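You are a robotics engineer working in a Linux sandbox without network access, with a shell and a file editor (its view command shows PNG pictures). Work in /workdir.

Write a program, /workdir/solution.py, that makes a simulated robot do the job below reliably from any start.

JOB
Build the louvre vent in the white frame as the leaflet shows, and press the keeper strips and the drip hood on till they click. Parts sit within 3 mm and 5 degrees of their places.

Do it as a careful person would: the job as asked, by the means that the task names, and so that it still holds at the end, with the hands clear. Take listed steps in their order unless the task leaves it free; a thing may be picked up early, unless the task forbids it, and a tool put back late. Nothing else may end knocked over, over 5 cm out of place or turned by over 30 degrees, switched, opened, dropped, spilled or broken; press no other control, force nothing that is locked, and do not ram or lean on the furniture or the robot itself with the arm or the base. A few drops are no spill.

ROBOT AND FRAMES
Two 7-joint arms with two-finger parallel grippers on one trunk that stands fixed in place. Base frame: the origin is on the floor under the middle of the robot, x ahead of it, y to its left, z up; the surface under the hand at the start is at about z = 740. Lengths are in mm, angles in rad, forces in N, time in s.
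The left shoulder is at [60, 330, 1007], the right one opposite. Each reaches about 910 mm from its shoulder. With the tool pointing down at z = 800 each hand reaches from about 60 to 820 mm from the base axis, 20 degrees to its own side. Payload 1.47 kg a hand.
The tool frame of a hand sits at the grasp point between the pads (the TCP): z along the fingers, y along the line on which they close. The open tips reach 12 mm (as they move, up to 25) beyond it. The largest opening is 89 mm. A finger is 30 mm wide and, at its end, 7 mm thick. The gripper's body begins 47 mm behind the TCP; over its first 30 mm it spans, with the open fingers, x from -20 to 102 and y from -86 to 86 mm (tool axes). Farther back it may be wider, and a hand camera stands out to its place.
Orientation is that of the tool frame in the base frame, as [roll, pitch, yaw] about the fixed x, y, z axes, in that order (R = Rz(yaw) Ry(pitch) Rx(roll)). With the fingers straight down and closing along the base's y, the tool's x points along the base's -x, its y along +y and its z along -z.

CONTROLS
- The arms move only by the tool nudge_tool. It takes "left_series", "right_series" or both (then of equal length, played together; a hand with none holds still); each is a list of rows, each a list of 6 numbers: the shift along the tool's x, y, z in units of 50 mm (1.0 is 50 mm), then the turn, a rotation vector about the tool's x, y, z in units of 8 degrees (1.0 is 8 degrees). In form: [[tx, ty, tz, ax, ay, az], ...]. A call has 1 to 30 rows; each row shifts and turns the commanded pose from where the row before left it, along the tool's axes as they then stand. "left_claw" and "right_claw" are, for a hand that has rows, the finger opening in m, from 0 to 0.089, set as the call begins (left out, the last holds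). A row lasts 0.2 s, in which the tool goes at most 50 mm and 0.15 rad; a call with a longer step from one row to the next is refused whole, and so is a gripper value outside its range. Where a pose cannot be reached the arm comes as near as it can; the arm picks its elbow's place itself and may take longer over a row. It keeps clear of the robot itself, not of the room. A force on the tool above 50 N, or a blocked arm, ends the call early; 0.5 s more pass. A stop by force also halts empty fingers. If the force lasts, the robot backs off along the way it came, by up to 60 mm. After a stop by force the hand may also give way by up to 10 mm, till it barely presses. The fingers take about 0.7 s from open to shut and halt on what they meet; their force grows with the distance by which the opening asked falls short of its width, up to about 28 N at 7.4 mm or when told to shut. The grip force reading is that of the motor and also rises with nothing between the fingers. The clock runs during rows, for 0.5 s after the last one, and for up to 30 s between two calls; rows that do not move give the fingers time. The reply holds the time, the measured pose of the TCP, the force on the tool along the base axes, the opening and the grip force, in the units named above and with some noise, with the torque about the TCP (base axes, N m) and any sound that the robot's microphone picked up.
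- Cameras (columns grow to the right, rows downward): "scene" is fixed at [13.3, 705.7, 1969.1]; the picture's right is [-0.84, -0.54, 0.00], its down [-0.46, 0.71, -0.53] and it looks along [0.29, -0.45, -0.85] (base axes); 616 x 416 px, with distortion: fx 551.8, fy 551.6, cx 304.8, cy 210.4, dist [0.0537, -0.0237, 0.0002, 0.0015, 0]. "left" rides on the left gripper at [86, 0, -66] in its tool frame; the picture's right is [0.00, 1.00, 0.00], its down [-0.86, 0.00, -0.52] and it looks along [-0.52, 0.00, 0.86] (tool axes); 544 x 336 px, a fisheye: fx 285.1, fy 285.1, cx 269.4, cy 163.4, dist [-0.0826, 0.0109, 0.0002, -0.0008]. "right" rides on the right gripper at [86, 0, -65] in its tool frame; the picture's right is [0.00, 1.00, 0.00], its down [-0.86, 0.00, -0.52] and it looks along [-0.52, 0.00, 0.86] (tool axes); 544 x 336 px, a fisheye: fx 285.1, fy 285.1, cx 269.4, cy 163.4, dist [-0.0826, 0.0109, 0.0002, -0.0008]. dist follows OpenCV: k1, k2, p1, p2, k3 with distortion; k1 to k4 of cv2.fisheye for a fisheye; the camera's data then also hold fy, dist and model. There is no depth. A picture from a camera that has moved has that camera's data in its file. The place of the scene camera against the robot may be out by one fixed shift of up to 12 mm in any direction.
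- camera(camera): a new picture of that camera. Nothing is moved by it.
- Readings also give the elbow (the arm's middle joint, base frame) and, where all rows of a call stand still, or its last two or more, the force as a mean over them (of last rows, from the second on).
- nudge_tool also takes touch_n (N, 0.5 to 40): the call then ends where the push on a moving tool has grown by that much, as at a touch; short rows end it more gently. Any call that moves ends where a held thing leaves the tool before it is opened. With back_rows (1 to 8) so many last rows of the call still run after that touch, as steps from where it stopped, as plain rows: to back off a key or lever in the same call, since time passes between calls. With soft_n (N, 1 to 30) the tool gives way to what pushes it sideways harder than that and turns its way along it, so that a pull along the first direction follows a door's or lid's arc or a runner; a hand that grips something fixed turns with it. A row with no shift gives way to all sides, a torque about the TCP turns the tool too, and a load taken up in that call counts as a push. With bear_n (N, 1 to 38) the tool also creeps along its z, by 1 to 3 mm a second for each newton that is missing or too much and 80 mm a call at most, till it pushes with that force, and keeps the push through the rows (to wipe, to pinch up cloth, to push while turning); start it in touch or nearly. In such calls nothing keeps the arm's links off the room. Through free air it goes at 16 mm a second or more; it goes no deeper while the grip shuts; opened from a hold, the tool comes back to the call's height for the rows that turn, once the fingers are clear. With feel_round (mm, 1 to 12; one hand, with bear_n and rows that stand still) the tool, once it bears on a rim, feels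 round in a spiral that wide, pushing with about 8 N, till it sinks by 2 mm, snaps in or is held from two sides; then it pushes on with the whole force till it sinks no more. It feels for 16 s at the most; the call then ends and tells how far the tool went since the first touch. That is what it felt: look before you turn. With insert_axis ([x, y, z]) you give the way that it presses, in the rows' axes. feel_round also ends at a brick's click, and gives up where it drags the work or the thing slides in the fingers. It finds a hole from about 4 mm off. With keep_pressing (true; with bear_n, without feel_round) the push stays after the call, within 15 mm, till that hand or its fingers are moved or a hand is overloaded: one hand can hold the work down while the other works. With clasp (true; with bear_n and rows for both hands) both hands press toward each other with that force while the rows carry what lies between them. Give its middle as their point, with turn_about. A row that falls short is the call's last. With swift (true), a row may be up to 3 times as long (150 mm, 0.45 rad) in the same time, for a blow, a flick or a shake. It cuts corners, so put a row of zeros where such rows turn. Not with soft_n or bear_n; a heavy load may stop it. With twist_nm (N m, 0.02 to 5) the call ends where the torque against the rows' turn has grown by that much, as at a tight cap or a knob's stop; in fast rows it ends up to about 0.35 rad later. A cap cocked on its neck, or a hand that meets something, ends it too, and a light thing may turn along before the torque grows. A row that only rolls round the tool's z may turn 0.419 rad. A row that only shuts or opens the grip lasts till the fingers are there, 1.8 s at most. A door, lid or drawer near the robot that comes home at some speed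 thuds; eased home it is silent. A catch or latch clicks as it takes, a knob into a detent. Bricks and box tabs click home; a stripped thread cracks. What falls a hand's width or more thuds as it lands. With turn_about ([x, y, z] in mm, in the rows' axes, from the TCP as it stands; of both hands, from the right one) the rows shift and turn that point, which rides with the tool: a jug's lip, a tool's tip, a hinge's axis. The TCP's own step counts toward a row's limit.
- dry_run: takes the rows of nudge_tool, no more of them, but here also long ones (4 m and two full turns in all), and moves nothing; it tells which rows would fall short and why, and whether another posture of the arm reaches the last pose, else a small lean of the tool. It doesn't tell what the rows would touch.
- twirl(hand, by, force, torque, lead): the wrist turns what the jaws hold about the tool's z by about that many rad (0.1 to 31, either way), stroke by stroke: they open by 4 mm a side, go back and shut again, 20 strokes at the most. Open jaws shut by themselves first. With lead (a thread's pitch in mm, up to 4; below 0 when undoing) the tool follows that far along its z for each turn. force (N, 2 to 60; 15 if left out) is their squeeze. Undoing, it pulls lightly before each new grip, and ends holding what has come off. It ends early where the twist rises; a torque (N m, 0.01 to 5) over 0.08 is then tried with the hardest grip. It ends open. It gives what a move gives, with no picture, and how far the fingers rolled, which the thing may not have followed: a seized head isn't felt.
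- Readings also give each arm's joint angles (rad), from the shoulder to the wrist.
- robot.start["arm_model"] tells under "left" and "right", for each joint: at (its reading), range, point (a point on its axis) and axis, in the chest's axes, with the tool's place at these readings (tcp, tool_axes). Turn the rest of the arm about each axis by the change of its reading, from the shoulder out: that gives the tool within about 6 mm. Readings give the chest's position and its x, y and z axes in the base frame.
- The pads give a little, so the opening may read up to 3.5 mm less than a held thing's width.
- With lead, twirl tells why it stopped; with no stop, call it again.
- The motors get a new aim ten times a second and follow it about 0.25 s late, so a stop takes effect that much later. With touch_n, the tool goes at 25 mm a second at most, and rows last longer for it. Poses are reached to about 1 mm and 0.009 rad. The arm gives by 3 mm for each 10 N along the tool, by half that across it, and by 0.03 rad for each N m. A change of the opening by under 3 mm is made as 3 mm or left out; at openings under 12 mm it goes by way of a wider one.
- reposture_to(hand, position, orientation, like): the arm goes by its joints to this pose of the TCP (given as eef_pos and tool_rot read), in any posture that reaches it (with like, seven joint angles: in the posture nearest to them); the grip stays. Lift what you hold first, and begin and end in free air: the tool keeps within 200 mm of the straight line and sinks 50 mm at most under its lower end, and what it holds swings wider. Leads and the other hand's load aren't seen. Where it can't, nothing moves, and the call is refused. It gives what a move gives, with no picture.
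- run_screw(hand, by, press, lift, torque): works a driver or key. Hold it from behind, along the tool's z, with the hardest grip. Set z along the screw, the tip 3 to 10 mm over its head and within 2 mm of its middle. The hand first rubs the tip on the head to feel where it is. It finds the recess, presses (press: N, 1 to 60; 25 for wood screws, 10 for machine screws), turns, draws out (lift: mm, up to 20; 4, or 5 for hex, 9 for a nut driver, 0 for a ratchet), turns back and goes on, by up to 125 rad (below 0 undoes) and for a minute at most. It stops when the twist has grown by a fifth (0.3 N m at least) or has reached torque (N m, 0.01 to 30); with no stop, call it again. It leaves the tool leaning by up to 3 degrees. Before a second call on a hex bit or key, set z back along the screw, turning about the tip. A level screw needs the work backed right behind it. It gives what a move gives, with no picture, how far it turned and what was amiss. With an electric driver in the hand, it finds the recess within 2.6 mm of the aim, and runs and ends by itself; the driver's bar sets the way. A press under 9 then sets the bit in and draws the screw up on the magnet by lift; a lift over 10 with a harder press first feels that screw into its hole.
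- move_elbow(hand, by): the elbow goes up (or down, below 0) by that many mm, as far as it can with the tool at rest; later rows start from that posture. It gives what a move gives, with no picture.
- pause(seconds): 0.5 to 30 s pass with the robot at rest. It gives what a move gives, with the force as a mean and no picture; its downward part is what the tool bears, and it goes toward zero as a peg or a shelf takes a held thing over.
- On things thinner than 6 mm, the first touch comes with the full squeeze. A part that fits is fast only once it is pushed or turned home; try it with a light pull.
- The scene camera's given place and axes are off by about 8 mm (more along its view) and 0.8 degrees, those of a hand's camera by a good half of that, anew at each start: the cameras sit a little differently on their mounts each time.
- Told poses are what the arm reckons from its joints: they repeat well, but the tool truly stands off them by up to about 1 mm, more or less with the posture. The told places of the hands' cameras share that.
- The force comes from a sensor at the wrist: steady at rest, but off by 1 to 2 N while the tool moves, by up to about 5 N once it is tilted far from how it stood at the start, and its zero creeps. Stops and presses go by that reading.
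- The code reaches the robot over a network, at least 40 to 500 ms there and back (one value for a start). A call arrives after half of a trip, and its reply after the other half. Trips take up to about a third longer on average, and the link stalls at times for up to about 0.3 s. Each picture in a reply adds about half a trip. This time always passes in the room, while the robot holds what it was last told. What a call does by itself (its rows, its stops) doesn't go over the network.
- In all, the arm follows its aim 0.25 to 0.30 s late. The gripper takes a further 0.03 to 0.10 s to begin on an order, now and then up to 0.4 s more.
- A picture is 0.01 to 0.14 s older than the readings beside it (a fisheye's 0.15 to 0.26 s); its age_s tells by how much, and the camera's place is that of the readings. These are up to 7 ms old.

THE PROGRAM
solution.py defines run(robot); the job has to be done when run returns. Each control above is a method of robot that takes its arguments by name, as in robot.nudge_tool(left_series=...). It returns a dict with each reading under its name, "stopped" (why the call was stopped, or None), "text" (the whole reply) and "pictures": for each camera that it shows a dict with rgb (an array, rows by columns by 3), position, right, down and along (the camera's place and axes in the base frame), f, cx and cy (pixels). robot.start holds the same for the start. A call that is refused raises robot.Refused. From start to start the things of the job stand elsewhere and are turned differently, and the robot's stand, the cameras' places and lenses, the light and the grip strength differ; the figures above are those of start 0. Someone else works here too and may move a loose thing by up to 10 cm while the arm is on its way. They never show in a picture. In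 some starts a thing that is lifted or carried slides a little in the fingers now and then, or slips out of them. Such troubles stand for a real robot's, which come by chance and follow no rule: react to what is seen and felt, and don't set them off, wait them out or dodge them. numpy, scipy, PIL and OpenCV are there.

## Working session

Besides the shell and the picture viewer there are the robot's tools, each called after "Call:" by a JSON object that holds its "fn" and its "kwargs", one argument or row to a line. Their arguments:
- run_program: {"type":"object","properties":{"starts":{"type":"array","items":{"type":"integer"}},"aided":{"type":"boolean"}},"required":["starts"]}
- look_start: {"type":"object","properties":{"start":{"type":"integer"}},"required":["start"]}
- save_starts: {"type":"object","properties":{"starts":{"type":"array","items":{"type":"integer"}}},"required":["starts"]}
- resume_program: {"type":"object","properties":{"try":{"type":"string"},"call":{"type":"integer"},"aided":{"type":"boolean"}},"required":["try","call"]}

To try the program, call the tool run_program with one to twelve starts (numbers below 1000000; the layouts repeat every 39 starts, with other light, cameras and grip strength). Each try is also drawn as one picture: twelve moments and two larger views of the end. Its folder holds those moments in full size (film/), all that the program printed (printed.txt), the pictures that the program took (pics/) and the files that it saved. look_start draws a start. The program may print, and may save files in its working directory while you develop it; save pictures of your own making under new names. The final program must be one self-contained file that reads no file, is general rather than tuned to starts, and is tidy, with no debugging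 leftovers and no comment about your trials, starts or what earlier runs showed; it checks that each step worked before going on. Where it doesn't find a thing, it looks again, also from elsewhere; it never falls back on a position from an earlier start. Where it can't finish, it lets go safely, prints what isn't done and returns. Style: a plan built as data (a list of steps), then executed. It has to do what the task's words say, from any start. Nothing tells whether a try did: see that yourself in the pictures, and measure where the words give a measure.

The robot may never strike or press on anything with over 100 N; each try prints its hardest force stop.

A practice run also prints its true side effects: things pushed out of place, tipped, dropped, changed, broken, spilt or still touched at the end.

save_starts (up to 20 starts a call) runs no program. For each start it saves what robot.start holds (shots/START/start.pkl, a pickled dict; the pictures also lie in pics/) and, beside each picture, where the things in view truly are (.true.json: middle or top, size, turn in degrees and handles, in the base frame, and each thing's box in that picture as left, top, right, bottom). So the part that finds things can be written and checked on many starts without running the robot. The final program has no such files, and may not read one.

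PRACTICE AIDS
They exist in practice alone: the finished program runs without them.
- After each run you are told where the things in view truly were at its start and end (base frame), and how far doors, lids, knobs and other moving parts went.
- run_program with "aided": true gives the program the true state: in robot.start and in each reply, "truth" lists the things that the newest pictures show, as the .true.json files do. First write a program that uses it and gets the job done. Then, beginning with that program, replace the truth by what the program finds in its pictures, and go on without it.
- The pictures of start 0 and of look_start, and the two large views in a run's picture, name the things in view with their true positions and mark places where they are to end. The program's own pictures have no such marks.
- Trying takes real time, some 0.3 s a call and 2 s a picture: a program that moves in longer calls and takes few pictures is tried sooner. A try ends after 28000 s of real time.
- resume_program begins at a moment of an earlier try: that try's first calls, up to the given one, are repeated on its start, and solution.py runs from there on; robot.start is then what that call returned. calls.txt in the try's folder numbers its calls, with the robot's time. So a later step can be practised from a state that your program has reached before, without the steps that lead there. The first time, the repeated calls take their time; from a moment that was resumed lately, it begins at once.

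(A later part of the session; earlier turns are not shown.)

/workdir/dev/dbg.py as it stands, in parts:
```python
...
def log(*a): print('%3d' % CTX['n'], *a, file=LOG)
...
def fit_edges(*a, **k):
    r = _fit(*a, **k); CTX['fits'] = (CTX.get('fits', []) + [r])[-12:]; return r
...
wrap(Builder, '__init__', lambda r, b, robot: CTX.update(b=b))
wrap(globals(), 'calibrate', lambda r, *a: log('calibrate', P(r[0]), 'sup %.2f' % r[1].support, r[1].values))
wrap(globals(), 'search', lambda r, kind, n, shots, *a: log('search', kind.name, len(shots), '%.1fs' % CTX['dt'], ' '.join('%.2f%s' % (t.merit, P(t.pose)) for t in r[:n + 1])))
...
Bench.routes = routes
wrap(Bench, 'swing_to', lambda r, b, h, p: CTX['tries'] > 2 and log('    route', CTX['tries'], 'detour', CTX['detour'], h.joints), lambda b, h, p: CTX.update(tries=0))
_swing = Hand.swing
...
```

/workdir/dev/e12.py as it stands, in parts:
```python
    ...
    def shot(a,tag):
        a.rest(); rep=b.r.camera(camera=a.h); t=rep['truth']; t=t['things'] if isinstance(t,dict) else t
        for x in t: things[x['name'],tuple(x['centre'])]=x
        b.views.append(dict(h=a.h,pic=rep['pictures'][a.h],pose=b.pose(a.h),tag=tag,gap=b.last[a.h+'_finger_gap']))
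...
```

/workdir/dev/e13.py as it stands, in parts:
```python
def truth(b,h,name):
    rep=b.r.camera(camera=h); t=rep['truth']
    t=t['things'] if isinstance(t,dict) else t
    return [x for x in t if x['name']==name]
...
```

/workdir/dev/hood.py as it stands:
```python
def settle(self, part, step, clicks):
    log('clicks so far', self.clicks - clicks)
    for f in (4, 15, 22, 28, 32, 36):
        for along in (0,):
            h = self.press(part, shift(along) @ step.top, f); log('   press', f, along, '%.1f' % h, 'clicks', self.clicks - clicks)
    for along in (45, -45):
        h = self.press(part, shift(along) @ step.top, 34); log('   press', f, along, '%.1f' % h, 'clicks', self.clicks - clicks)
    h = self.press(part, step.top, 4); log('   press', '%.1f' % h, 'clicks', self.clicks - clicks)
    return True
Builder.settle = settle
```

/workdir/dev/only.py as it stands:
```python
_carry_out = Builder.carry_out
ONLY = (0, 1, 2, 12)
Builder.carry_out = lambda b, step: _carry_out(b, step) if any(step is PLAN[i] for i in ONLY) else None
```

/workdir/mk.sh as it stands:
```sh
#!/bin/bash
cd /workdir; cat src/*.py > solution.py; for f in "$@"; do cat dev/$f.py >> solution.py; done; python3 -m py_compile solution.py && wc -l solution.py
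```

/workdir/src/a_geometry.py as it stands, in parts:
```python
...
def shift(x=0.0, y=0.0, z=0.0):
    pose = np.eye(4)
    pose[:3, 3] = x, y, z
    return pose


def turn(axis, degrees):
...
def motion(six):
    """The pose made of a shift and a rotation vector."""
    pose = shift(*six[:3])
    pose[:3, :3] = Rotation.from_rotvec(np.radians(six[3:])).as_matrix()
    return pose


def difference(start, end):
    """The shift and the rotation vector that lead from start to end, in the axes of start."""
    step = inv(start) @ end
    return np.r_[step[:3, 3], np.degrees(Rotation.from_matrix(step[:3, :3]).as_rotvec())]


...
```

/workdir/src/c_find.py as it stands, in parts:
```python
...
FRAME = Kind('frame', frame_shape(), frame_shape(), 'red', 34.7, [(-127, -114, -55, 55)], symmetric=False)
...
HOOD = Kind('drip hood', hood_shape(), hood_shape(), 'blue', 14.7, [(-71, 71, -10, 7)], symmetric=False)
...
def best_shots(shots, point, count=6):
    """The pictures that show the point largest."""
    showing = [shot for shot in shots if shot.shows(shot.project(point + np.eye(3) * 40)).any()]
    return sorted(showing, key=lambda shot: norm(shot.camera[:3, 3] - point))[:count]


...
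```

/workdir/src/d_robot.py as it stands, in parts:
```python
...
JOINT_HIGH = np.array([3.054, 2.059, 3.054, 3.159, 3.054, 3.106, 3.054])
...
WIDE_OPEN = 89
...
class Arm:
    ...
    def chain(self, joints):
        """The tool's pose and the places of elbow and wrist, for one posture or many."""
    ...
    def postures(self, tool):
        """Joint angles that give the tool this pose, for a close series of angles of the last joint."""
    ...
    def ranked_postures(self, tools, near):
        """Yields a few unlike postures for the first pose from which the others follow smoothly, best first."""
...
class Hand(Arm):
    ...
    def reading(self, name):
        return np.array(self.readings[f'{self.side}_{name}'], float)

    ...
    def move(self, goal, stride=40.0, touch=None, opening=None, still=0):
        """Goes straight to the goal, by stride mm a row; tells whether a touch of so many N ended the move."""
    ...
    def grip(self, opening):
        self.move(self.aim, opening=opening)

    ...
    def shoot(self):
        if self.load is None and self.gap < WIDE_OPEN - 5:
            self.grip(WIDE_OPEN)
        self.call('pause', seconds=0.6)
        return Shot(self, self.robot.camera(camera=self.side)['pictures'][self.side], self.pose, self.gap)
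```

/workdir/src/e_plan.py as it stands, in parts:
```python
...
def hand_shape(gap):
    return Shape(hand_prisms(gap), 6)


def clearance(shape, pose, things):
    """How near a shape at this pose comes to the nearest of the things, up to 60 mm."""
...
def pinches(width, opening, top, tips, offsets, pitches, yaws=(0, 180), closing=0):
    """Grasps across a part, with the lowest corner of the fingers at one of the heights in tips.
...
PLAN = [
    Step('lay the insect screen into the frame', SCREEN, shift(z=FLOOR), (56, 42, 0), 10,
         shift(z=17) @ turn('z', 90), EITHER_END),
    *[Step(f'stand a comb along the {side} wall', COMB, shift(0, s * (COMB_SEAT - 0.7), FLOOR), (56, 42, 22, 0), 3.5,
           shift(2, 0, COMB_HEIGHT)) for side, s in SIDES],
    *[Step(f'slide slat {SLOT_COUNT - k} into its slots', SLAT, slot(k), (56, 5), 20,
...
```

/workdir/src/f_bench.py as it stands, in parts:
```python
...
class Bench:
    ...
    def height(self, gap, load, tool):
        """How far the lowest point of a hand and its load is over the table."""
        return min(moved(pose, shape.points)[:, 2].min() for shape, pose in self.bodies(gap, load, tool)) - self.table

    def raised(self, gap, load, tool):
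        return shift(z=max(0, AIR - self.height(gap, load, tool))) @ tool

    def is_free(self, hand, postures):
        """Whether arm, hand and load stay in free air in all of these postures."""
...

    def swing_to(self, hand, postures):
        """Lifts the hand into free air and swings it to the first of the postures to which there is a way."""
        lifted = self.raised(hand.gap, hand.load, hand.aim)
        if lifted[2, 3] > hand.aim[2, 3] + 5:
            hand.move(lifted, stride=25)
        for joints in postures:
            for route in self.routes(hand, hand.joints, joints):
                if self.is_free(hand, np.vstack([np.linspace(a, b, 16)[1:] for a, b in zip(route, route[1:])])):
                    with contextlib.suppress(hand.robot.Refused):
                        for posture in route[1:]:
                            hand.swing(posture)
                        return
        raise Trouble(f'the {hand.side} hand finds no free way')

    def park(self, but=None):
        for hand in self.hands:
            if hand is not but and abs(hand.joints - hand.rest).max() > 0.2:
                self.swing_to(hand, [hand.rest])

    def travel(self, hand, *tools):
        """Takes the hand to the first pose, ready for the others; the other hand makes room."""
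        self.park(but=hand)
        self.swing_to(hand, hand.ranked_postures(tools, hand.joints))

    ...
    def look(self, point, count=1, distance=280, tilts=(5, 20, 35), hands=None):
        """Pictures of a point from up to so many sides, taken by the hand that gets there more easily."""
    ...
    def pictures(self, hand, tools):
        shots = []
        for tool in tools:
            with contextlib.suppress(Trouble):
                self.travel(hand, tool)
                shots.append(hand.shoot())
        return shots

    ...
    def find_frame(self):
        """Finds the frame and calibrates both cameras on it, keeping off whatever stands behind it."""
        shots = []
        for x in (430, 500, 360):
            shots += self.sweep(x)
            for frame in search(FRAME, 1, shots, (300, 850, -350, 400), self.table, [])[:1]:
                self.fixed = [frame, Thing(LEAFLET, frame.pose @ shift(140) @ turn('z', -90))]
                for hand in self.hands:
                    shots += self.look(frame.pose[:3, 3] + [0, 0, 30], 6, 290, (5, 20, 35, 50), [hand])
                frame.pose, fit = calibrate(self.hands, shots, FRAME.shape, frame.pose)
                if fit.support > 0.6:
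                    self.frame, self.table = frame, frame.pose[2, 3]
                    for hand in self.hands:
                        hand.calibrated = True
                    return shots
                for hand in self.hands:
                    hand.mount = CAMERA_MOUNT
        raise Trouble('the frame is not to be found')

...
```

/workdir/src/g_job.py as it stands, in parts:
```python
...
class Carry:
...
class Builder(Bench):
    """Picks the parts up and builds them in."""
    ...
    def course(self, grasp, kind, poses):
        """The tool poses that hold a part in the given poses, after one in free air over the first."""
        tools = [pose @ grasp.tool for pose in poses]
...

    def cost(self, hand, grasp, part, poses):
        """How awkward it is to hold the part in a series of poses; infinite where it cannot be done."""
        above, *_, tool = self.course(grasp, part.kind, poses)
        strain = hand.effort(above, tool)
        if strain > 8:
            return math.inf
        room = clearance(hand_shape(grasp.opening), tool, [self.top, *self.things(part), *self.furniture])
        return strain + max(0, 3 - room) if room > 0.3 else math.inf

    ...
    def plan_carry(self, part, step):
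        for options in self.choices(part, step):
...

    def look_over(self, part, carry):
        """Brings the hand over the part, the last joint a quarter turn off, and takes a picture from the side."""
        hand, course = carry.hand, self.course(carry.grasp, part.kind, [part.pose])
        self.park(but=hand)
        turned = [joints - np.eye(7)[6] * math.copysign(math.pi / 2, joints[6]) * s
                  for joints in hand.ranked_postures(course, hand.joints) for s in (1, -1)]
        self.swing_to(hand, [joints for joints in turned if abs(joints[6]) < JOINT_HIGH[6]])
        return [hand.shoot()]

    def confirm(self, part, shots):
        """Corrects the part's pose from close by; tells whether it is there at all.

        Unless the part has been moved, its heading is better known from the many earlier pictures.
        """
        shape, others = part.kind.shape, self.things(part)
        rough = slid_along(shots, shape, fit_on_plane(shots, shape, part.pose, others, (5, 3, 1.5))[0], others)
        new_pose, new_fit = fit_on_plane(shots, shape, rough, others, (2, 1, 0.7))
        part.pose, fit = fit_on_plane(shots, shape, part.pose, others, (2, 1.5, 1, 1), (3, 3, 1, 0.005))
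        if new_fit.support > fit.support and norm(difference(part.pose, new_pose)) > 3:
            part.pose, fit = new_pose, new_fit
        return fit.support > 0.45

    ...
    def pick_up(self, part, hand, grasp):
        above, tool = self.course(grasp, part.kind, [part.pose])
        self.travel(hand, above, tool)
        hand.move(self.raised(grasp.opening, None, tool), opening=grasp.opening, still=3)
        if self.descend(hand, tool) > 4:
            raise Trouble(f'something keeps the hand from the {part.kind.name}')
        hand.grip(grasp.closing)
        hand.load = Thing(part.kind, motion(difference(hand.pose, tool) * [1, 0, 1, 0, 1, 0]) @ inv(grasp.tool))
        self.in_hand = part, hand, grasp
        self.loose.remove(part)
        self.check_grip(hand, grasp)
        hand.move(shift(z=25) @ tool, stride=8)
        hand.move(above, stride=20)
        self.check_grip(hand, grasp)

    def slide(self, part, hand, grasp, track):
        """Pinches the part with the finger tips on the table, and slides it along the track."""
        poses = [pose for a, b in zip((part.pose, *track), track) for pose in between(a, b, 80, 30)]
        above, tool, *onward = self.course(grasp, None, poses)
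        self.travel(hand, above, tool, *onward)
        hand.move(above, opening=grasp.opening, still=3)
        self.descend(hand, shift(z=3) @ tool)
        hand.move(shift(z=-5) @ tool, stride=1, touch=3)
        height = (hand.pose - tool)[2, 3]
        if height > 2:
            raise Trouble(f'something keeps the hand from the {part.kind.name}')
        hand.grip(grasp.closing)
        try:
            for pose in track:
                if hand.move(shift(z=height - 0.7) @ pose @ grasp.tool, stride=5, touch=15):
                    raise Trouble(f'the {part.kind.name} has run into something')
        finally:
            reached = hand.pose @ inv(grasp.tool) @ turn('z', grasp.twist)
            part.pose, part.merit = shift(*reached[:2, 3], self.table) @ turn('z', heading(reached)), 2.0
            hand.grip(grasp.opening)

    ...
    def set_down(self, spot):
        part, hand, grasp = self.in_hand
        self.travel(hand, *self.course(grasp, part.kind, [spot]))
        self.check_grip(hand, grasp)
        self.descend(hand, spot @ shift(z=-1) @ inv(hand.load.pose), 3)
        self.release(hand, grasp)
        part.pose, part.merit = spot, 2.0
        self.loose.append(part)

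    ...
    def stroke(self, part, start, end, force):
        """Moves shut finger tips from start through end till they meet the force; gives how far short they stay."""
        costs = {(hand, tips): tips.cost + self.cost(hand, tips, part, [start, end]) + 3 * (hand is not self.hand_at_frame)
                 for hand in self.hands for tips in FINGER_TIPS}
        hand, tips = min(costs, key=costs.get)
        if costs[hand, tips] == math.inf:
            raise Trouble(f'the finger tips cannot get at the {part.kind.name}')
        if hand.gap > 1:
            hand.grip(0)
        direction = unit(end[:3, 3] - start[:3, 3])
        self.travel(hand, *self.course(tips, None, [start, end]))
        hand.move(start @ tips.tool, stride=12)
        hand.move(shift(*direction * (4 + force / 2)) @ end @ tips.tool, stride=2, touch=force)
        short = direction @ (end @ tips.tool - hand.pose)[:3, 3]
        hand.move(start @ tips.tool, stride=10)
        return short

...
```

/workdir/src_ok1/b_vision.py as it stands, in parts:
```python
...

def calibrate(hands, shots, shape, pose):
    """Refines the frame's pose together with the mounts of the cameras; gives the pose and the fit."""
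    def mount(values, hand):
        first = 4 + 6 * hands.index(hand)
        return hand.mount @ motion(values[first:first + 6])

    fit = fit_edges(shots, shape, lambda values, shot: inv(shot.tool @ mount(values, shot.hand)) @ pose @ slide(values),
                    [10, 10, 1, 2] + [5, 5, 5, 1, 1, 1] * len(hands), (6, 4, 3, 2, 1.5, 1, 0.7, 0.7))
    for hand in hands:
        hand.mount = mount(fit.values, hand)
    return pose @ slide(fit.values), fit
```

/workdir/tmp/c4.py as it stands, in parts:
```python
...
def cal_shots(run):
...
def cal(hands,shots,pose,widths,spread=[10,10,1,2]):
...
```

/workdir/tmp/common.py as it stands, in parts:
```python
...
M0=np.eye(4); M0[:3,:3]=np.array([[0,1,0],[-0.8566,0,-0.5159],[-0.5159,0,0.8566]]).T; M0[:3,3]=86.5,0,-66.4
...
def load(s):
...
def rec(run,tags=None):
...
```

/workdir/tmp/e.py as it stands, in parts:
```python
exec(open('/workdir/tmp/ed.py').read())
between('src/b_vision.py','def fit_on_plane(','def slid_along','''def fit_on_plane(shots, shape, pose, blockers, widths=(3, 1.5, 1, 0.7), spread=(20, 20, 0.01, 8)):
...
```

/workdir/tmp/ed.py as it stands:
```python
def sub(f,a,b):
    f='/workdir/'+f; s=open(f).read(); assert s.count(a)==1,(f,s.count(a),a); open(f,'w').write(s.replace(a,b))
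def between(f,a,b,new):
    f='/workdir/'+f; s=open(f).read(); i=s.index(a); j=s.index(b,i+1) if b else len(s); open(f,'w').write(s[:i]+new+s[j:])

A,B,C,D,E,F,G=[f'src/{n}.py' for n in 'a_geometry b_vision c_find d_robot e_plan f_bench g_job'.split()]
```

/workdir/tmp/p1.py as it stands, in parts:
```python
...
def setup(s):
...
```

```bash
cd /workdir && export OMP_NUM_THREADS=1 OPENBLAS_NUM_THREADS=1 && cat > tmp/c5.py <<'E'
exec(open('/workdir/tmp/c4.py').read().split('#MAIN')[0])
rng=np.random.default_rng(int(sys.argv[1]))
for run in sys.argv[2:]:
    hands,S=cal_shots(run); F=None
    for k in range(7):
        for h in hands: h.mount=M0@motion(rng.normal(0,1,6)*[2.5,2.5,2.5,.3,.3,.3])
        s=int(glob.glob(f'runs/{int(run):03d}_*')[0].split('start')[1]); T=truth(s,FRAME)[0]
        P=T@slide(rng.uniform(-1,1,4)*[9,9,0,3]); out=[difference(T,P)[[0,1,5]].round()]
        for widths in ((8,6,6,4,4,3,2,1.5,1,0.7),(5,4,3,2,1.5,1,0.7,0.7),(4,3,2,1.5,1,0.7,0.7)):
            t=time.time(); P,ms,fit=cal(hands,S,P,widths)
            for h,m in zip(hands,ms): h.mount=m
            out.append('%.1f %.1f %.2f'%(*difference(T,P)[:2],fit.support))
        print(run,*out,sep=' | ')
E
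python3 tmp/c5.py 1 30 23 > tmp/o1.txt & python3 tmp/c5.py 2 28 24 > tmp/o2.txt; wait; cat tmp/o1.txt tmp/o2.txt
```

```text
30 | [-3.  5. -0.] | 0.1 -0.2 0.87 | 0.1 -0.2 0.87 | 0.1 -0.2 0.87
30 | [-6.  8. -2.] | 0.1 -0.2 0.85 | 0.1 -0.2 0.87 | 0.1 -0.2 0.87
30 | [6. 0. 2.] | 0.1 -0.2 0.87 | 0.1 -0.2 0.87 | 0.1 -0.2 0.87
30 | [-4. -9.  1.] | -2.3 -2.5 0.54 | 0.1 -0.2 0.87 | 0.1 -0.2 0.87
30 | [3. 8. 2.] | 0.1 -0.2 0.87 | 0.1 -0.2 0.87 | 0.1 -0.2 0.87
30 | [-2. -9. -0.] | -2.8 -4.3 0.49 | -2.7 -4.0 0.50 | -2.7 -3.7 0.50
30 | [ 9. -5. -3.] | 0.6 -0.5 0.63 | 0.1 -0.2 0.87 | 0.1 -0.2 0.87
28 | [-1.  3.  1.] | 0.1 -1.1 0.87 | 0.1 -1.1 0.87 | 0.1 -1.1 0.87
28 | [-7. -7.  2.] | 0.1 -1.2 0.75 | 0.1 -1.1 0.87 | 0.1 -1.1 0.87
28 | [ 3. -3. -2.] | 0.1 -1.1 0.87 | 0.1 -1.1 0.87 | 0.1 -1.1 0.87
28 | [-6. -6. -2.] | 0.1 -1.1 0.86 | 0.1 -1.1 0.87 | 0.1 -1.1 0.87
28 | [ 8. -5.  0.] | 0.1 -1.1 0.87 | 0.1 -1.1 0.87 | 0.1 -1.1 0.87
28 | [-8. -2.  0.] | 0.1 -1.1 0.86 | 0.1 -1.1 0.87 | 0.1 -1.1 0.87
28 | [ 5. -8. -0.] | 0.1 -1.1 0.79 | 0.1 -1.1 0.87 | 0.1 -1.1 0.87
24 | [5. 6. 2.] | 0.0 -0.2 0.87 | 0.0 -0.2 0.87 | 0.0 -0.2 0.87
24 | [ 3. -5. -0.] | 0.0 -0.2 0.87 | 0.0 -0.2 0.87 | 0.0 -0.2 0.87
24 | [ 3.  7. -2.] | 0.0 -0.2 0.87 | 0.0 -0.2 0.87 | 0.0 -0.2 0.87
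24 | [-6.  0. -0.] | 0.0 -0.2 0.87 | 0.0 -0.2 0.87 | 0.0 -0.2 0.87
24 | [-4.  4. -3.] | 0.0 -0.2 0.87 | 0.0 -0.2 0.87 | 0.0 -0.2 0.87
24 | [5. 2. 3.] | 0.0 -0.2 0.87 | 0.0 -0.2 0.87 | 0.0 -0.2 0.87
24 | [8. 9. 1.] | 3.2 4.4 0.62 | 0.0 -0.2 0.87 | 0.0 -0.2 0.87Traceback (most recent call last):
  File "/workdir/tmp/c5.py", line 4, in <module>
    hands,S=cal_shots(run); F=None
            ~~~~~~~~~^^^^^
  File "<string>", line 3, in cal_shots
  File "<string>", line 50, in rec
IndexError: list index out of range
```

```bash
cd /workdir && export OMP_NUM_THREADS=1 OPENBLAS_NUM_THREADS=1 && cat > tmp/x.py <<'E'
exec(open('/workdir/tmp/ed.py').read())
between(B,'def calibrate(',None,'''def calibrate(hands, shots, shape, pose):
    """Refines the frame's pose together with the mounts of the cameras; gives the pose and how well it fits.

    The edges of thin walls are easily taken for each other, so it also starts anew from beside the best so far.
    """
    def mount(values, hand):
        first = 4 + 6 * hands.index(hand)
        return hand.mount @ motion(values[first:first + 6])

    support = 0
    for x, y in ((0, 0), (0, 0), (0, 4), (0, -4), (4, 0), (-4, 0), (0, 0)):
        start = pose @ shift(x, y)
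        fit = fit_edges(shots, shape, lambda values, shot: inv(shot.tool @ mount(values, shot.hand)) @ start @ slide(values),
                        [10, 10, 1, 2] + [5, 5, 5, 1, 1, 1] * len(hands), (6, 4, 3, 2, 1.5, 1, 0.7, 0.7))
        if fit.support > support:
            pose, support = start @ slide(fit.values), fit.support
            for hand in hands:
                hand.mount = mount(fit.values, hand)
    return pose, support
''')
sub(F,'''                frame.pose, fit = calibrate(self.hands, shots, FRAME.shape, frame.pose)
                if fit.support > 0.6:''','''                frame.pose, support = calibrate(self.hands, shots, FRAME.shape, frame.pose)
                if support > 0.65:''')
sub('dev/dbg.py',"'sup %.2f' % r[1].support, r[1].values))","'sup %.2f' % r[1], np.array([f.support for f in CTX['fits'][-7:]]), '%.0fs' % CTX['dt']))")
E
python3 tmp/x.py; cat > tmp/c5.py <<'E'
exec(open('/workdir/tmp/c4.py').read().split('#MAIN')[0])
rng=np.random.default_rng(int(sys.argv[1]))
for s in map(int,sys.argv[2:]):
    hands,S=load(s); T=truth(s,FRAME)[0]; S=best_shots(S,T[:3,3],20); out=[]
    for k in range(2):
        for h in hands: h.mount=M0@motion(rng.normal(0,1,6)*[2.,2.,2.,.3,.3,.3])
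        P=T@slide(rng.uniform(-1,1,4)*[9,9,0,3]); t=time.time()
        P,sup=calibrate(hands,S,FRAME.shape,P); out.append('%.1f %.1f %.1f %.2f (%.0fs)'%(*difference(T,P)[:3],sup,time.time()-t))
    print(s,len(S),*out,sep=' | ')
E
python3 tmp/c5.py 1 0 4 7 9 15 18 > tmp/o1.txt & python3 tmp/c5.py 2 22 26 29 30 32 38 > tmp/o2.txt; wait; cat tmp/o1.txt tmp/o2.txt
cat > tmp/p2.py <<'E'
exec(open('/workdir/tmp/p1.py').read().split('#MAIN')[0])
b,F=setup(1); part=[p for p in b.loose if p.kind is HOOD][0]; b.loose=[part]
c=b.plan_carry(part,PLAN[-1]); h=c.hand; g=c.grasp; track=c.track
poses = [pose for a, b_ in zip((part.pose, *track), track) for pose in between(a, b_, 80, 30)]
tools=b.course(g,None,poses)
print([len(h.postures(t)) for t in tools]); Q=list(h.ranked_postures(tools,h.rest)); print(Q)
for q in Q: print(b.is_free(h,q[None]), b.height(h.gap,None,h.chain(q)[0]), clearance(hand_shape(89),h.chain(q)[0],b.fixed))
E
python3 tmp/p2.py
```

```text
0 | 17 | -0.1 0.1 -0.2 0.90 (10s) | -0.1 0.1 -0.2 0.90 (12s)
4 | 18 | 0.0 -0.0 0.1 0.86 (12s) | 0.0 -0.0 0.1 0.86 (12s)
7 | 15 | -0.1 0.0 0.5 0.93 (12s) | -0.1 0.0 0.5 0.93 (13s)
9 | 18 | -0.9 -0.2 0.9 0.88 (14s) | -0.9 -0.2 0.9 0.88 (14s)
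15 | 17 | -0.2 -0.6 -0.4 0.87 (13s) | -0.2 -0.6 -0.4 0.87 (12s)
18 | 16 | -0.3 0.1 -0.1 0.84 (11s) | -0.2 0.1 -0.1 0.83 (10s)
22 | 17 | 0.3 0.1 -0.8 0.90 (9s) | 0.3 0.1 -0.8 0.90 (10s)
26 | 18 | 0.5 -0.6 -0.6 0.88 (12s) | 0.5 -0.6 -0.6 0.88 (12s)
29 | 16 | 0.3 0.8 -0.2 0.87 (12s) | 0.3 0.8 -0.2 0.87 (12s)
30 | 15 | -0.4 -0.6 0.1 0.90 (12s) | -0.4 -0.6 0.1 0.90 (12s)
32 | 11 | -0.1 -0.9 0.5 0.87 (8s) | -0.1 -0.9 0.5 0.87 (8s)
38 | 13 | 0.3 -0.7 0.3 0.82 (10s) | 0.3 -0.7 0.3 0.82 (10s)
[96, 101, 105, 183, 236, 275, 310]
[array([ 0.08,  0.95,  0.15,  0.91, -0.13,  1.29, -0.04]), array([ 0.41,  1.01, -0.55,  0.89,  0.47,  1.34, -0.27]), array([-0.22,  1.11,  0.92,  0.87, -0.8 ,  1.44,  0.19]), array([ 0.61,  1.28, -1.35,  0.84,  1.21,  1.6 , -0.45]), array([-2.55, -1.21,  1.97,  0.85,  1.04,  1.53, -0.42])]
True 117.51872675004142 60.0
True 117.51872675004188 60.0
True 117.51872675004108 60.0
True 117.51872675004165 60.0
True 117.51872675004165 60.0
```

```bash
cd /workdir && export OMP_NUM_THREADS=1 OPENBLAS_NUM_THREADS=1 && sed -i 's/if support > 0.65:/if support > 0.7:/' src/f_bench.py && cat > tmp/p2.py <<'E'
exec(open('/workdir/tmp/p1.py').read().split('#MAIN')[0])
b,F=setup(1); sh=rec(30)[-1]; b.fixed=sh.fixed; b.loose=sh.loose; part=[p for p in b.loose if p.kind is HOOD][0]
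c=b.plan_carry(part,PLAN[-1]); h=c.hand; g=c.grasp; track=c.track; print(track, sh.tool)
poses = [pose for a, b_ in zip((part.pose, *track), track) for pose in between(a, b_, 80, 30)]
tools=b.course(g,None,poses)
print([len(h.postures(t)) for t in tools]); Q=list(h.ranked_postures(tools,h.rest)); print(Q)
for q in Q: print(b.is_free(h,q[None]), b.height(h.gap,None,h.chain(q)[0]), clearance(hand_shape(89),h.chain(q)[0],b.fixed))
E
python3 tmp/p2.py; tail -12 runs/030_start1/calls.txt | cut -c1-300
```

```text
(array([[   1.,    0.,    0.,  387.],
       [   0.,    1.,    0., -220.],
       [   0.,    0.,    1.,  740.],
       [   0.,    0.,    0.,    1.]]),) [[   0.25   -0.97    0.    745.6 ]
 [  -0.97   -0.25    0.   -221.9 ]
 [   0.     -0.     -1.    869.6 ]
 [   0.      0.      0.      1.  ]]
[101, 99, 104, 189, 241, 279, 314]
[array([ 0.07,  0.94,  0.17,  0.91, -0.14,  1.29, -0.04]), array([ 0.43,  1.02, -0.61,  0.9 ,  0.52,  1.35, -0.29]), array([-0.23,  1.12,  0.94,  0.87, -0.82,  1.45,  0.19]), array([ 0.62,  1.35, -1.51,  0.84,  1.36,  1.67, -0.47]), array([-0.26,  1.58,  2.04,  0.84, -1.91,  1.91,  0.27])]
False 117.5187267500412 6.287237130902746
False 117.51872675004165 6.287237130902973
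False 117.51872675004154 6.287237130902746
False 117.51872675004165 6.287237130902803
False 117.51872675004165 6.287237130902859
336 629.5 s pause
337 629.7 s camera
338 633.3 s reposture_to
339 634.6 s pause
340 634.8 s camera
341 638.5 s reposture_to
342 639.8 s pause
343 640.0 s camera
344 643.7 s reposture_to
345 645.0 s pause
346 645.3 s camera
347 649.0 s reposture_to
```

```bash
cd /workdir && cat > tmp/x.py <<'E'
exec(open('/workdir/tmp/ed.py').read())
sub(D,'''        if self.load is None and self.gap < WIDE_OPEN - 5:
            self.grip(WIDE_OPEN)
''','')
sub(F,'''    def swing_to(self, hand, postures):
        """Lifts the hand into free air and swings it to the first of the postures to which there is a way."""
''','''    def swing_to(self, hand, postures, opening=None):
        """Lifts the hand into free air, sets its opening, and swings it to the first posture to which there is a way."""
''')
sub(F,'''            hand.move(lifted, stride=25)
''','''            hand.move(lifted, stride=25)
        if opening is not None and abs(hand.gap - opening) > 1:
            hand.grip(opening)
''')
sub(F,'def travel(self, hand, *tools):','def travel(self, hand, tools, opening=None):')
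sub(F,'hand.ranked_postures(tools, hand.joints))','hand.ranked_postures(tools, hand.joints), opening)')
sub(F,'self.travel(hand, tool)','self.travel(hand, [tool], WIDE_OPEN)')
sub(G,'''        return strain + max(0, 3 - room) if room > 0.3 else math.inf''','''        if room < 0.3 or clearance(hand_shape(grasp.opening), above, self.fixed) < 12:
            return math.inf
        return strain + max(0, 3 - room)''')
between(G,'    def look_over','    def confirm','''    def look_over(self, part, carry):
        """Brings the hand over the part, the last joint a quarter turn off, and takes a picture from the side."""
        hand, course = carry.hand, self.course(carry.grasp, part.kind, [part.pose])
        self.park(but=hand)
        turned = [joints - np.eye(7)[6] * math.copysign(math.pi / 2, joints[6]) * s
                  for joints in hand.ranked_postures(course, hand.joints) for s in (1, -1)]
        try:
            self.swing_to(hand, [joints for joints in turned if abs(joints[6]) < JOINT_HIGH[6]], WIDE_OPEN)
        except Trouble:
            return self.look(part.pose[:3, 3], 2, 240)
        return [hand.shoot()]

''')
sub(G,'''        self.travel(hand, above, tool)
        hand.move(self.raised(grasp.opening, None, tool), opening=grasp.opening, still=3)
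''','''        self.travel(hand, [above, tool], grasp.opening)
        hand.move(shift(z=55) @ tool, stride=25)
''')
sub(G,'''        self.travel(hand, above, tool, *onward)
        hand.move(above, opening=grasp.opening, still=3)
''','''        self.travel(hand, [above, tool, *onward], grasp.opening)
''')
s=open('/workdir/'+G).read().replace('self.travel(hand, *self.course(grasp','self.travel(hand, self.course(grasp'); open('/workdir/'+G,'w').write(s)
sub(G,'''        if hand.gap > 1:
            hand.grip(0)
''','')
sub(G,'self.travel(hand, *self.course(tips, None, [start, end]))','self.travel(hand, self.course(tips, None, [start, end]), 0)')
sub('dev/dbg.py',"lambda r, b, h, p: CTX['tries'] > 2","lambda r, b, h, p, o=None: CTX['tries'] > 2")
sub('dev/dbg.py',"lambda b, h, p: CTX.update(tries=0)","lambda b, h, p, o=None: CTX.update(tries=0)")
sub('dev/hood.py',"    log('clicks so far'","    if step.kind is not HOOD: return True\n    log('clicks so far'")
E
python3 tmp/x.py; sed -i 's/ONLY = .*/ONLY = (0, 1, 2, 12)/' dev/only.py; ./mk.sh dbg only hood
```

```text
1475 solution.py
```

Call:
{"fn": "run_program", "kwargs": {
  "starts": [1]
}}

```text
start 1: the program ran to its end; ended at 469 s after 241 calls; force stops 0; side effects: none; picture: runs/031_start1/film.png
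truly, at the start (base frame, mm): insect screen middle [520.0, -265.0, 748.0], turned 67.0 degrees; black slat comb middle [531.0, -26.0, 767.0], turned -90.0 degrees; black slat comb middle [531.0, -78.0, 767.0], turned -90.0 degrees; louvre slat middle [431.0, 405.0, 764.0], turned -90.0 degrees; louvre slat middle [461.0, 405.0, 764.0], turned -90.0 degrees; louvre slat middle [491.0, 405.0, 764.0], turned -90.0 degrees; louvre slat middle [521.0, 405.0, 764.0], turned -90.0 degrees; louvre slat middle [551.0, 405.0, 764.0], turned -90.0 degrees; louvre slat middle [581.0, 405.0, 764.0], turned -90.0 degrees; louvre slat middle [611.0, 405.0, 764.0], turned -90.0 degrees; white keeper strip middle [660.0, 409.0, 746.0], turned 6.0 degrees; white keeper strip middle [767.0, 430.0, 746.0], turned -23.0 degrees; drip hood middle [746.0, -222.0, 747.0], turned 14.0 degrees; label middle [579.0, 665.0, 815.0], turned -90.0 degrees
truly, at the end (base frame, mm): insect screen middle [566.0, 142.0, 775.0], turned 90.0 degrees; black slat comb middle [531.0, -26.0, 767.0], turned -90.0 degrees; black slat comb middle [531.0, -78.0, 767.0], turned -90.0 degrees; louvre slat middle [431.0, 405.0, 764.0], turned -90.0 degrees; louvre slat middle [461.0, 405.0, 764.0], turned -90.0 degrees; louvre slat middle [491.0, 405.0, 764.0], turned -90.0 degrees; louvre slat middle [521.0, 405.0, 764.0], turned -90.0 degrees; louvre slat middle [551.0, 405.0, 764.0], turned -90.0 degrees; louvre slat middle [581.0, 405.0, 764.0], turned -90.0 degrees; louvre slat middle [611.0, 405.0, 764.0], turned -90.0 degrees; white keeper strip middle [660.0, 409.0, 746.0], turned 6.0 degrees; white keeper strip middle [767.0, 430.0, 746.0], turned -23.0 degrees; drip hood middle [746.0, -222.0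, 747.0], turned 14.0 degrees; label middle [579.0, 665.0, 815.0], turned -90.0 degrees
truly, parts that move: mailer right inner wall turns from 90 (shut) to 0 (open) degrees: 0 at the start, 0 to 0 on the way, 0 at the end
Stopped: no screen is to be found. Not done: lay the insect screen into the frame; stand a comb along the left wall; stand a comb along the right wall; slide slat 1 into its slots; slide slat 2 into its slots; slide slat 3 into its slots; slide slat 4 into its slots; slide slat 5 into its slots; slide slat 6 into its slots; start the last slat in its slots by the near wall and let it slide home; press a keeper strip onto the left comb; press a keeper strip onto the right comb; press the drip hood onto the far wall
```

```bash
cd /workdir && cat > lg.sh <<'E'
#!/bin/bash
# lg.sh run [pattern to drop]
cut -c1-230 $(ls -d /workdir/runs/$1*)/log.txt | grep -v "${2:-   at \|search}"
E
chmod +x lg.sh; ./lg.sh 031
```

```text
 15     other posture [ 0.19  0.08 -0.28  1.64 -0.07  1.68  2.79] [ 0.06  0.08 -0.14  1.64 -0.08  1.69  2.81]
 64 calibrate (566.1 134.8 739.8|0.1) sup 0.88 [0.73 0.88 0.88 0.88 0.88 0.88 0.88] 15s
 84 edge -198.99999999999994
 84 == lay the insect screen into the frame t 148.5
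 84  plan (520.2 -265.4 739.8|156.6) right grasp(0 0 31|lean 0 0|yaw 90) lean 0 0.1s
 88  confirm True [ 0.52  0.21  0.   -0.  ] sup 0.81 0.80 442
 95  picked gap 4.0 grip 26.4
 96     STOP stopped (right hand): the held thing left the tool; the commanded pose is now the measured one
 96    TROUBLE in swing_to the right hand was stopped: stopped (right hand): the held thing left the tool; the commanded pose is now the measured one
 97 == lay the insect screen into the frame t 197.1
110     other posture [ 0.27  0.09  0.07  1.97 -0.07  1.14  2.46] [ 0.16  0.1   0.18  1.97 -0.08  1.15  2.47]
146    TROUBLE in approach no screen is to be found
146 == lay the insect screen into the frame t 290.2
153     other posture [0.11 0.06 0.13 2.16 0.16 0.81 2.23] [0.23 0.06 0.01 2.15 0.17 0.82 2.22]
157     other posture [ 0.27  0.09  0.07  1.97 -0.07  1.14  2.46] [ 0.17  0.1   0.17  1.97 -0.08  1.15  2.47]
193    TROUBLE in approach no screen is to be found
193 == lay the insect screen into the frame t 376.2
200     other posture [0.11 0.06 0.13 2.16 0.16 0.81 2.23] [ 0.25  0.06 -0.01  2.15  0.17  0.82  2.22]
240    TROUBLE in approach no screen is to be found
241 end: cpu 51 wall 189
```

View /workdir/runs/031_start1/film.png

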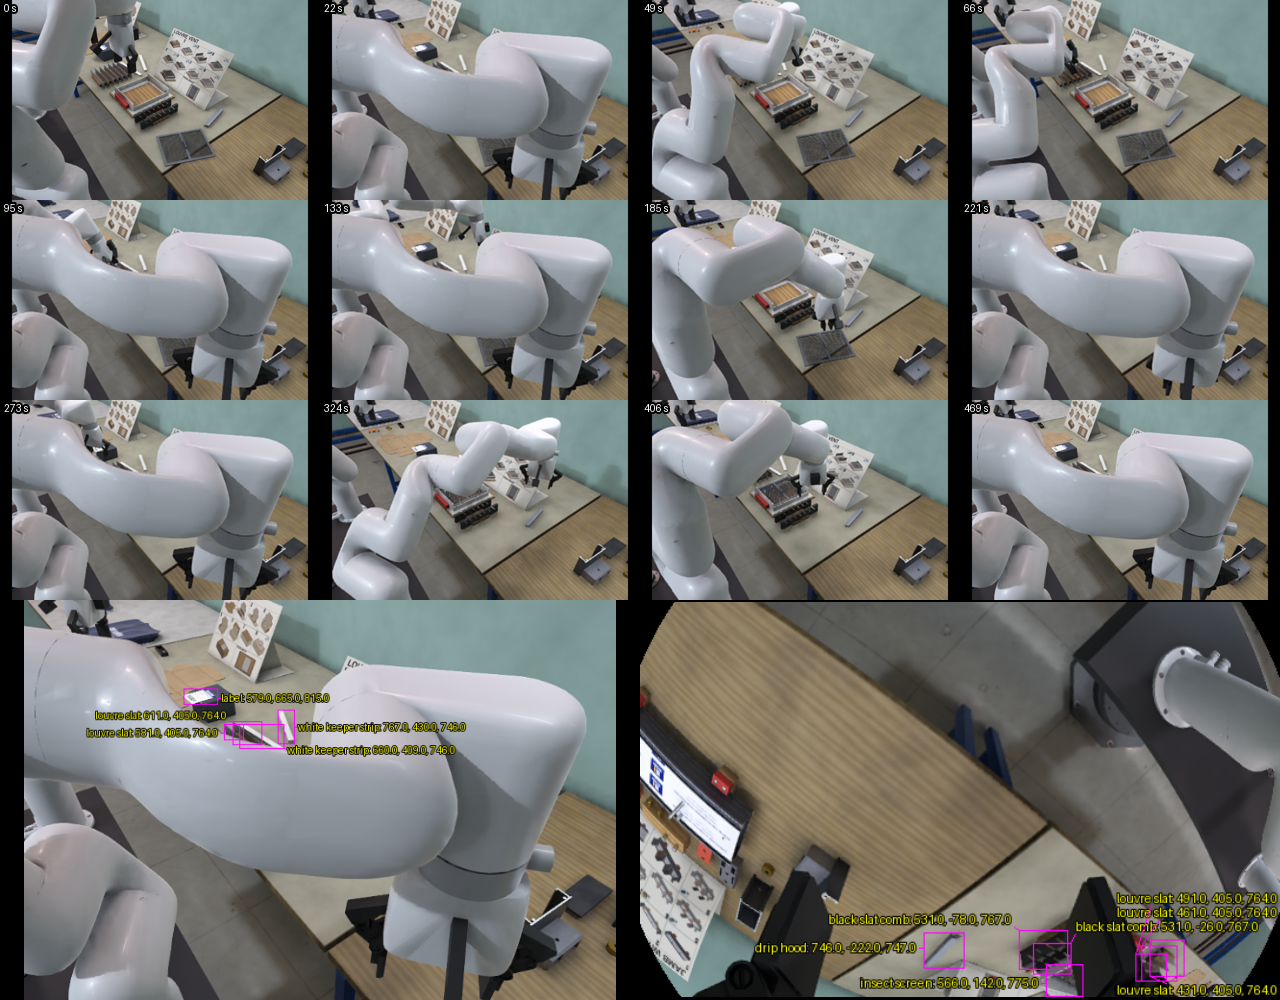

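```bash
cd /workdir && sed -n 86,100p runs/031_start1/calls.txt; echo; sed -n 86,100p runs/030_start1/calls.txt; ls runs/031_start1 runs/031_start1/pics | head -80 | tr '\n' ' '
```

```text
86 178.3 s reposture_to
87 179.6 s pause
88 179.8 s camera
89 182.3 s nudge_tool
90 184.9 s reposture_to
91 186.1 s nudge_tool
92 189.0 s nudge_tool
93 190.1 s nudge_tool
94 191.8 s nudge_tool
95 193.3 s nudge_tool
96 196.0 s reposture_to
97 197.1 s nudge_tool
98 200.5 s reposture_to
99 205.9 s reposture_to
100 207.1 s pause

86 164.2 s reposture_to
87 165.6 s pause
88 165.7 s camera
89 168.7 s reposture_to
90 170.2 s nudge_tool
91 174.9 s nudge_tool
92 176.2 s nudge_tool
93 177.7 s nudge_tool
94 179.3 s nudge_tool
95 183.4 s reposture_to
96 184.7 s pause
97 184.9 s camera
98 186.7 s nudge_tool
99 188.0 s nudge_tool
100 189.3 s pause
runs/031_start1: calls.txt film film.png log.txt pics printed.txt rec.pkl solution.py  runs/031_start1/pics: 000_left.json 000_left.png 000_right.json 000_right.png 000_scene.json 000_scene.png 005_right.json 005_right.png 008_right.json 008_right.png 012_right.json 012_right.png 015_right.json 015_right.png 020_left.json 020_left.png 024_left.json 024_left.png 027_left.json 027_left.png 031_left.json 031_left.png 036_right.json 036_right.png 040_right.json 040_right.png 043_right.json 043_right.png 047_right.json 047_right.png 051_right.json 051_right.png 055_right.json 055_right.png 060_left.json 060_left.png 063_left.json 063_left.png 067_left.json 067_left.png 071_left.json 071_left.png 074_left.json 074_left.png 078_left.json 078_left.png 083_right.json 083_right.png 087_right.json 087_right.png 092_left.json 092_left.png 096_left.json 096_left.png 099_left.json 099_left.png 103_left.json 103_left.png 108_right.json 108_right.png 124_left.json 124_left.png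 127_left.json 127_left.png 130_left.json 130_left.png 136_right.json 136_right.png 139_right.json 
```

Call:
{"fn": "run_program", "kwargs": {
  "starts": [40]
}}

```text
start 40: the program ran to its end; ended at 392 s after 211 calls; force stops 0; side effects: none; picture: runs/032_start40/film.png
truly, at the start (base frame, mm): insect screen middle [520.0, -265.0, 748.0], turned 67.0 degrees; black slat comb middle [531.0, -26.0, 767.0], turned -90.0 degrees; black slat comb middle [531.0, -78.0, 767.0], turned -90.0 degrees; louvre slat middle [431.0, 405.0, 764.0], turned -90.0 degrees; louvre slat middle [461.0, 405.0, 764.0], turned -90.0 degrees; louvre slat middle [491.0, 405.0, 764.0], turned -90.0 degrees; louvre slat middle [521.0, 405.0, 764.0], turned -90.0 degrees; louvre slat middle [551.0, 405.0, 764.0], turned -90.0 degrees; louvre slat middle [581.0, 405.0, 764.0], turned -90.0 degrees; louvre slat middle [611.0, 405.0, 764.0], turned -90.0 degrees; white keeper strip middle [660.0, 409.0, 746.0], turned 6.0 degrees; white keeper strip middle [767.0, 430.0, 746.0], turned -23.0 degrees; drip hood middle [746.0, -222.0, 747.0], turned 14.0 degrees
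truly, at the end (base frame, mm): insect screen middle [566.0, 136.0, 761.0], turned 90.0 degrees; black slat comb middle [566.0, 46.0, 777.0], turned -90.0 degrees; black slat comb middle [566.0, 223.0, 777.0], turned -90.0 degrees; louvre slat middle [431.0, 405.0, 764.0], turned -90.0 degrees; louvre slat middle [461.0, 405.0, 764.0], turned -90.0 degrees; louvre slat middle [491.0, 405.0, 764.0], turned -90.0 degrees; louvre slat middle [521.0, 405.0, 764.0], turned -90.0 degrees; louvre slat middle [551.0, 405.0, 764.0], turned -90.0 degrees; louvre slat middle [581.0, 405.0, 764.0], turned -90.0 degrees; louvre slat middle [611.0, 405.0, 764.0], turned -90.0 degrees; white keeper strip middle [660.0, 409.0, 746.0], turned 6.0 degrees; white keeper strip middle [767.0, 430.0, 746.0], turned -23.0 degrees; drip hood middle [750.0, -211.0, 747.0], turned 15.0 degrees; label middle [579.0, 665.0, 815.0], turned -90.0 degrees
Stopped: the right hand was stopped: stopped in row 1 (right hand): the held thing left the tool; the commanded pose is now the measured one. Not done: press the drip hood onto the far wall
```

```bash
cd /workdir && ./lg.sh 032
```

```text
 15     other posture [ 0.19  0.08 -0.28  1.64 -0.07  1.68  2.79] [ 0.07  0.09 -0.14  1.64 -0.08  1.69  2.81]
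 64 calibrate (565.4 134.7 740.2|0.1) sup 0.88 [0.8  0.88 0.88 0.88 0.88 0.88 0.88] 15s
 84 edge -198.99999999999994
 84 == lay the insect screen into the frame t 143.2
 84  plan (520.0 -265.4 740.2|156.6) right grasp(0 0 31|lean 0 0|yaw 90) lean 0 0.1s
 88  confirm True [ 0.62  0.17  0.   -0.  ] sup 0.82 0.78 384
 95  picked gap 4.1 grip 25.4
 98  measure frame [-0.25  0.02  0.12  0.06] sup 0.83 gap 4.1
106  lead_in -> None [-0.27 -0.54  2.38] F [-1.4 -0.4  4.8]
108 == stand a comb along the left wall t 203.6
108  plan (531.0 -78.9 744.2|0.3) left grasp(0 0 54|lean 0 -0|yaw -0) lean 0 0.5s
113  confirm True [-0.29  0.73  0.   -0.  ] sup 0.82 0.79 321
120  picked gap 11.9 grip 28.1
123  measure load [ 0.96  0.43  0.97  0.13 -0.22  0.16] sup [0.74 0.84 0.64] frame [ 0.48 -0.17  0.94 -0.02] sup 0.96 gap 11.9
132  lead_in -> None [0.74 0.53 1.9 ] F [3.  1.4 0.7]
134 == stand a comb along the right wall t 244.7
134  plan (530.9 -26.5 744.2|0.2) left grasp(0 0 54|lean 0 -0|yaw -0) lean 0 0.6s
139  confirm True [-0.31  0.45  0.   -0.  ] sup 0.81 0.79 320
146  picked gap 11.9 grip 27.9
149  measure load [ 0.67  0.28  0.81  0.01 -0.96  0.24] sup [0.84 0.84 0.63] frame [-0.23  0.19  0.08 -0.02] sup 0.95 gap 11.9
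158  lead_in -> None [ 0.9  -0.41  2.  ] F [ 3.4 -0.9  0.7]
160 == press the drip hood onto the far wall t 281.8
160  plan (745.6 -221.7 740.2|14.0) right grasp(6 -0 29|lean -15 0|yaw -0) (386.8 -220.5 740.2|0.1) 2.8s
166  confirm True [-0.24 -0.11  0.   -0.  ] sup 0.98 0.97 166
171     STOP stopped in row 1 (right hand): the held thing left the tool; the commanded pose is now the measured one
171    TROUBLE in slide the right hand was stopped: stopped in row 1 (right hand): the held thing left the tool; the commanded pose is now the measured one
171 == press the drip hood onto the far wall t 307.2
171  plan (745.4 -221.8 740.2|14.0) right grasp(6 -0 29|lean -15 0|yaw -0) (386.8 -220.5 740.2|0.1) 2.9s
172     STOP stopped in row 3 (right hand): the held thing left the tool; the commanded pose is now the measured one
172    TROUBLE in swing_to the right hand was stopped: stopped in row 3 (right hand): the held thing left the tool; the commanded pose is now the measured one
180  confirm True [4.07 2.27 0.   0.52] sup 0.88 0.70 265
185     STOP stopped in row 1 (right hand): the held thing left the tool; the commanded pose is now the measured one
185    TROUBLE in slide the right hand was stopped: stopped in row 1 (right hand): the held thing left the tool; the commanded pose is now the measured one
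185 == press the drip hood onto the far wall t 335.1
185  plan (748.8 -218.7 740.2|14.5) right grasp(6 -0 29|lean -15 0|yaw -0) (386.8 -220.5 740.2|0.1) 2.7s
190  confirm True [0.98 2.1  0.   0.  ] sup 0.97 0.97 166
195     STOP stopped in row 1 (right hand): the held thing left the tool; the commanded pose is now the measured one
195    TROUBLE in slide the right hand was stopped: stopped in row 1 (right hand): the held thing left the tool; the commanded pose is now the measured one
195 == press the drip hood onto the far wall t 356.8
195  plan (749.2 -216.4 740.2|14.5) right grasp(6 -0 29|lean -15 0|yaw -0) (386.8 -220.5 740.2|0.1) 2.9s
200  confirm True [ 2.    1.17  0.   -0.  ] sup 0.97 0.79 166
200  plan (750.9 -214.7 740.2|14.5) right grasp(-0 0 30|lean -30 0|yaw -0) (386.8 -220.5 740.2|0.1) 2.7s
203  confirm True [-0.07  0.11  0.   -0.  ] sup 0.90 0.82 123
209     STOP stopped in row 1 (right hand): the held thing left the tool; the commanded pose is now the measured one
209    TROUBLE in slide the right hand was stopped: stopped in row 1 (right hand): the held thing left the tool; the commanded pose is now the measured one
211 end: cpu 60 wall 171
```

```bash
cd /workdir && cat > dev/hood2.py <<'E'
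def carry_out(self, step):
    if step.kind is not HOOD: return
    part = [p for p in self.loose if p.kind is HOOD][0]; hand = self.hands[0]; sgn = 1
    for pitch, closing, down in ((0, 22, 0), (0, 22, 2), (0, 0, 0), (-15, 22, 2), (-15, 0, 0), (-15, 16, 0), (-30, 0, 0), (-45, 0, 0), (-45, 16, 0), (-45, 0, 2), (0, 16, 1)):
        gs = list(pinches(24.8, 32, 3, (1,), (0,), (pitch,), closing=closing))
        g = min(gs, key=lambda g: self.cost(hand, g, part, [part.pose]))
        if self.cost(hand, g, part, [part.pose]) == math.inf: log('unreachable', pitch); continue
        self.confirm(part, self.look_over(part, Carry(hand, g)))
        above, tool = self.course(g, None, [part.pose])
        self.travel(hand, [above, tool], 32)
        hand.move(shift(z=5) @ tool, stride=15, still=2); F0 = hand.reading('ft_force')
        hand.move(shift(z=-5) @ tool, stride=1, touch=3); z = (hand.pose - tool)[2, 3]; F1 = hand.reading('ft_force') - F0
        hand.move(shift(z=-down) @ hand.aim, still=2); z1 = (hand.pose - tool)[2, 3]; F2 = hand.reading('ft_force') - F0
        hand.grip(closing); g0 = hand.gap, float(hand.reading('grip_force')); z2 = (hand.pose - tool)[2, 3]; F3 = hand.reading('ft_force') - F0
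        sgn = -sgn; goal = shift(50 * sgn, 25 * sgn) @ part.pose @ turn('z', 20 * sgn); stops = 0
        for k in range(3):
            try: hand.move(shift(z=z - down - 0.5) @ goal @ g.tool, stride=5); break
            except Trouble: stops += 1
        log('pitch', pitch, 'ask', closing, 'down', down, 'z %.1f %.1f %.1f' % (z, z1, z2), F1, F2, F3, g0, '->', hand.gap, hand.reading('grip_force'), hand.reading('ft_force') - F0, 'stops', stops)
        hand.grip(32); part.pose = goal
        with contextlib.suppress(Trouble): hand.move(shift(z=20) @ hand.aim)
    self.confirm(part, self.look_over(part, Carry(hand, g)))
Builder.carry_out = carry_out
E
./mk.sh dbg hood2
```

```text
1484 solution.py
```

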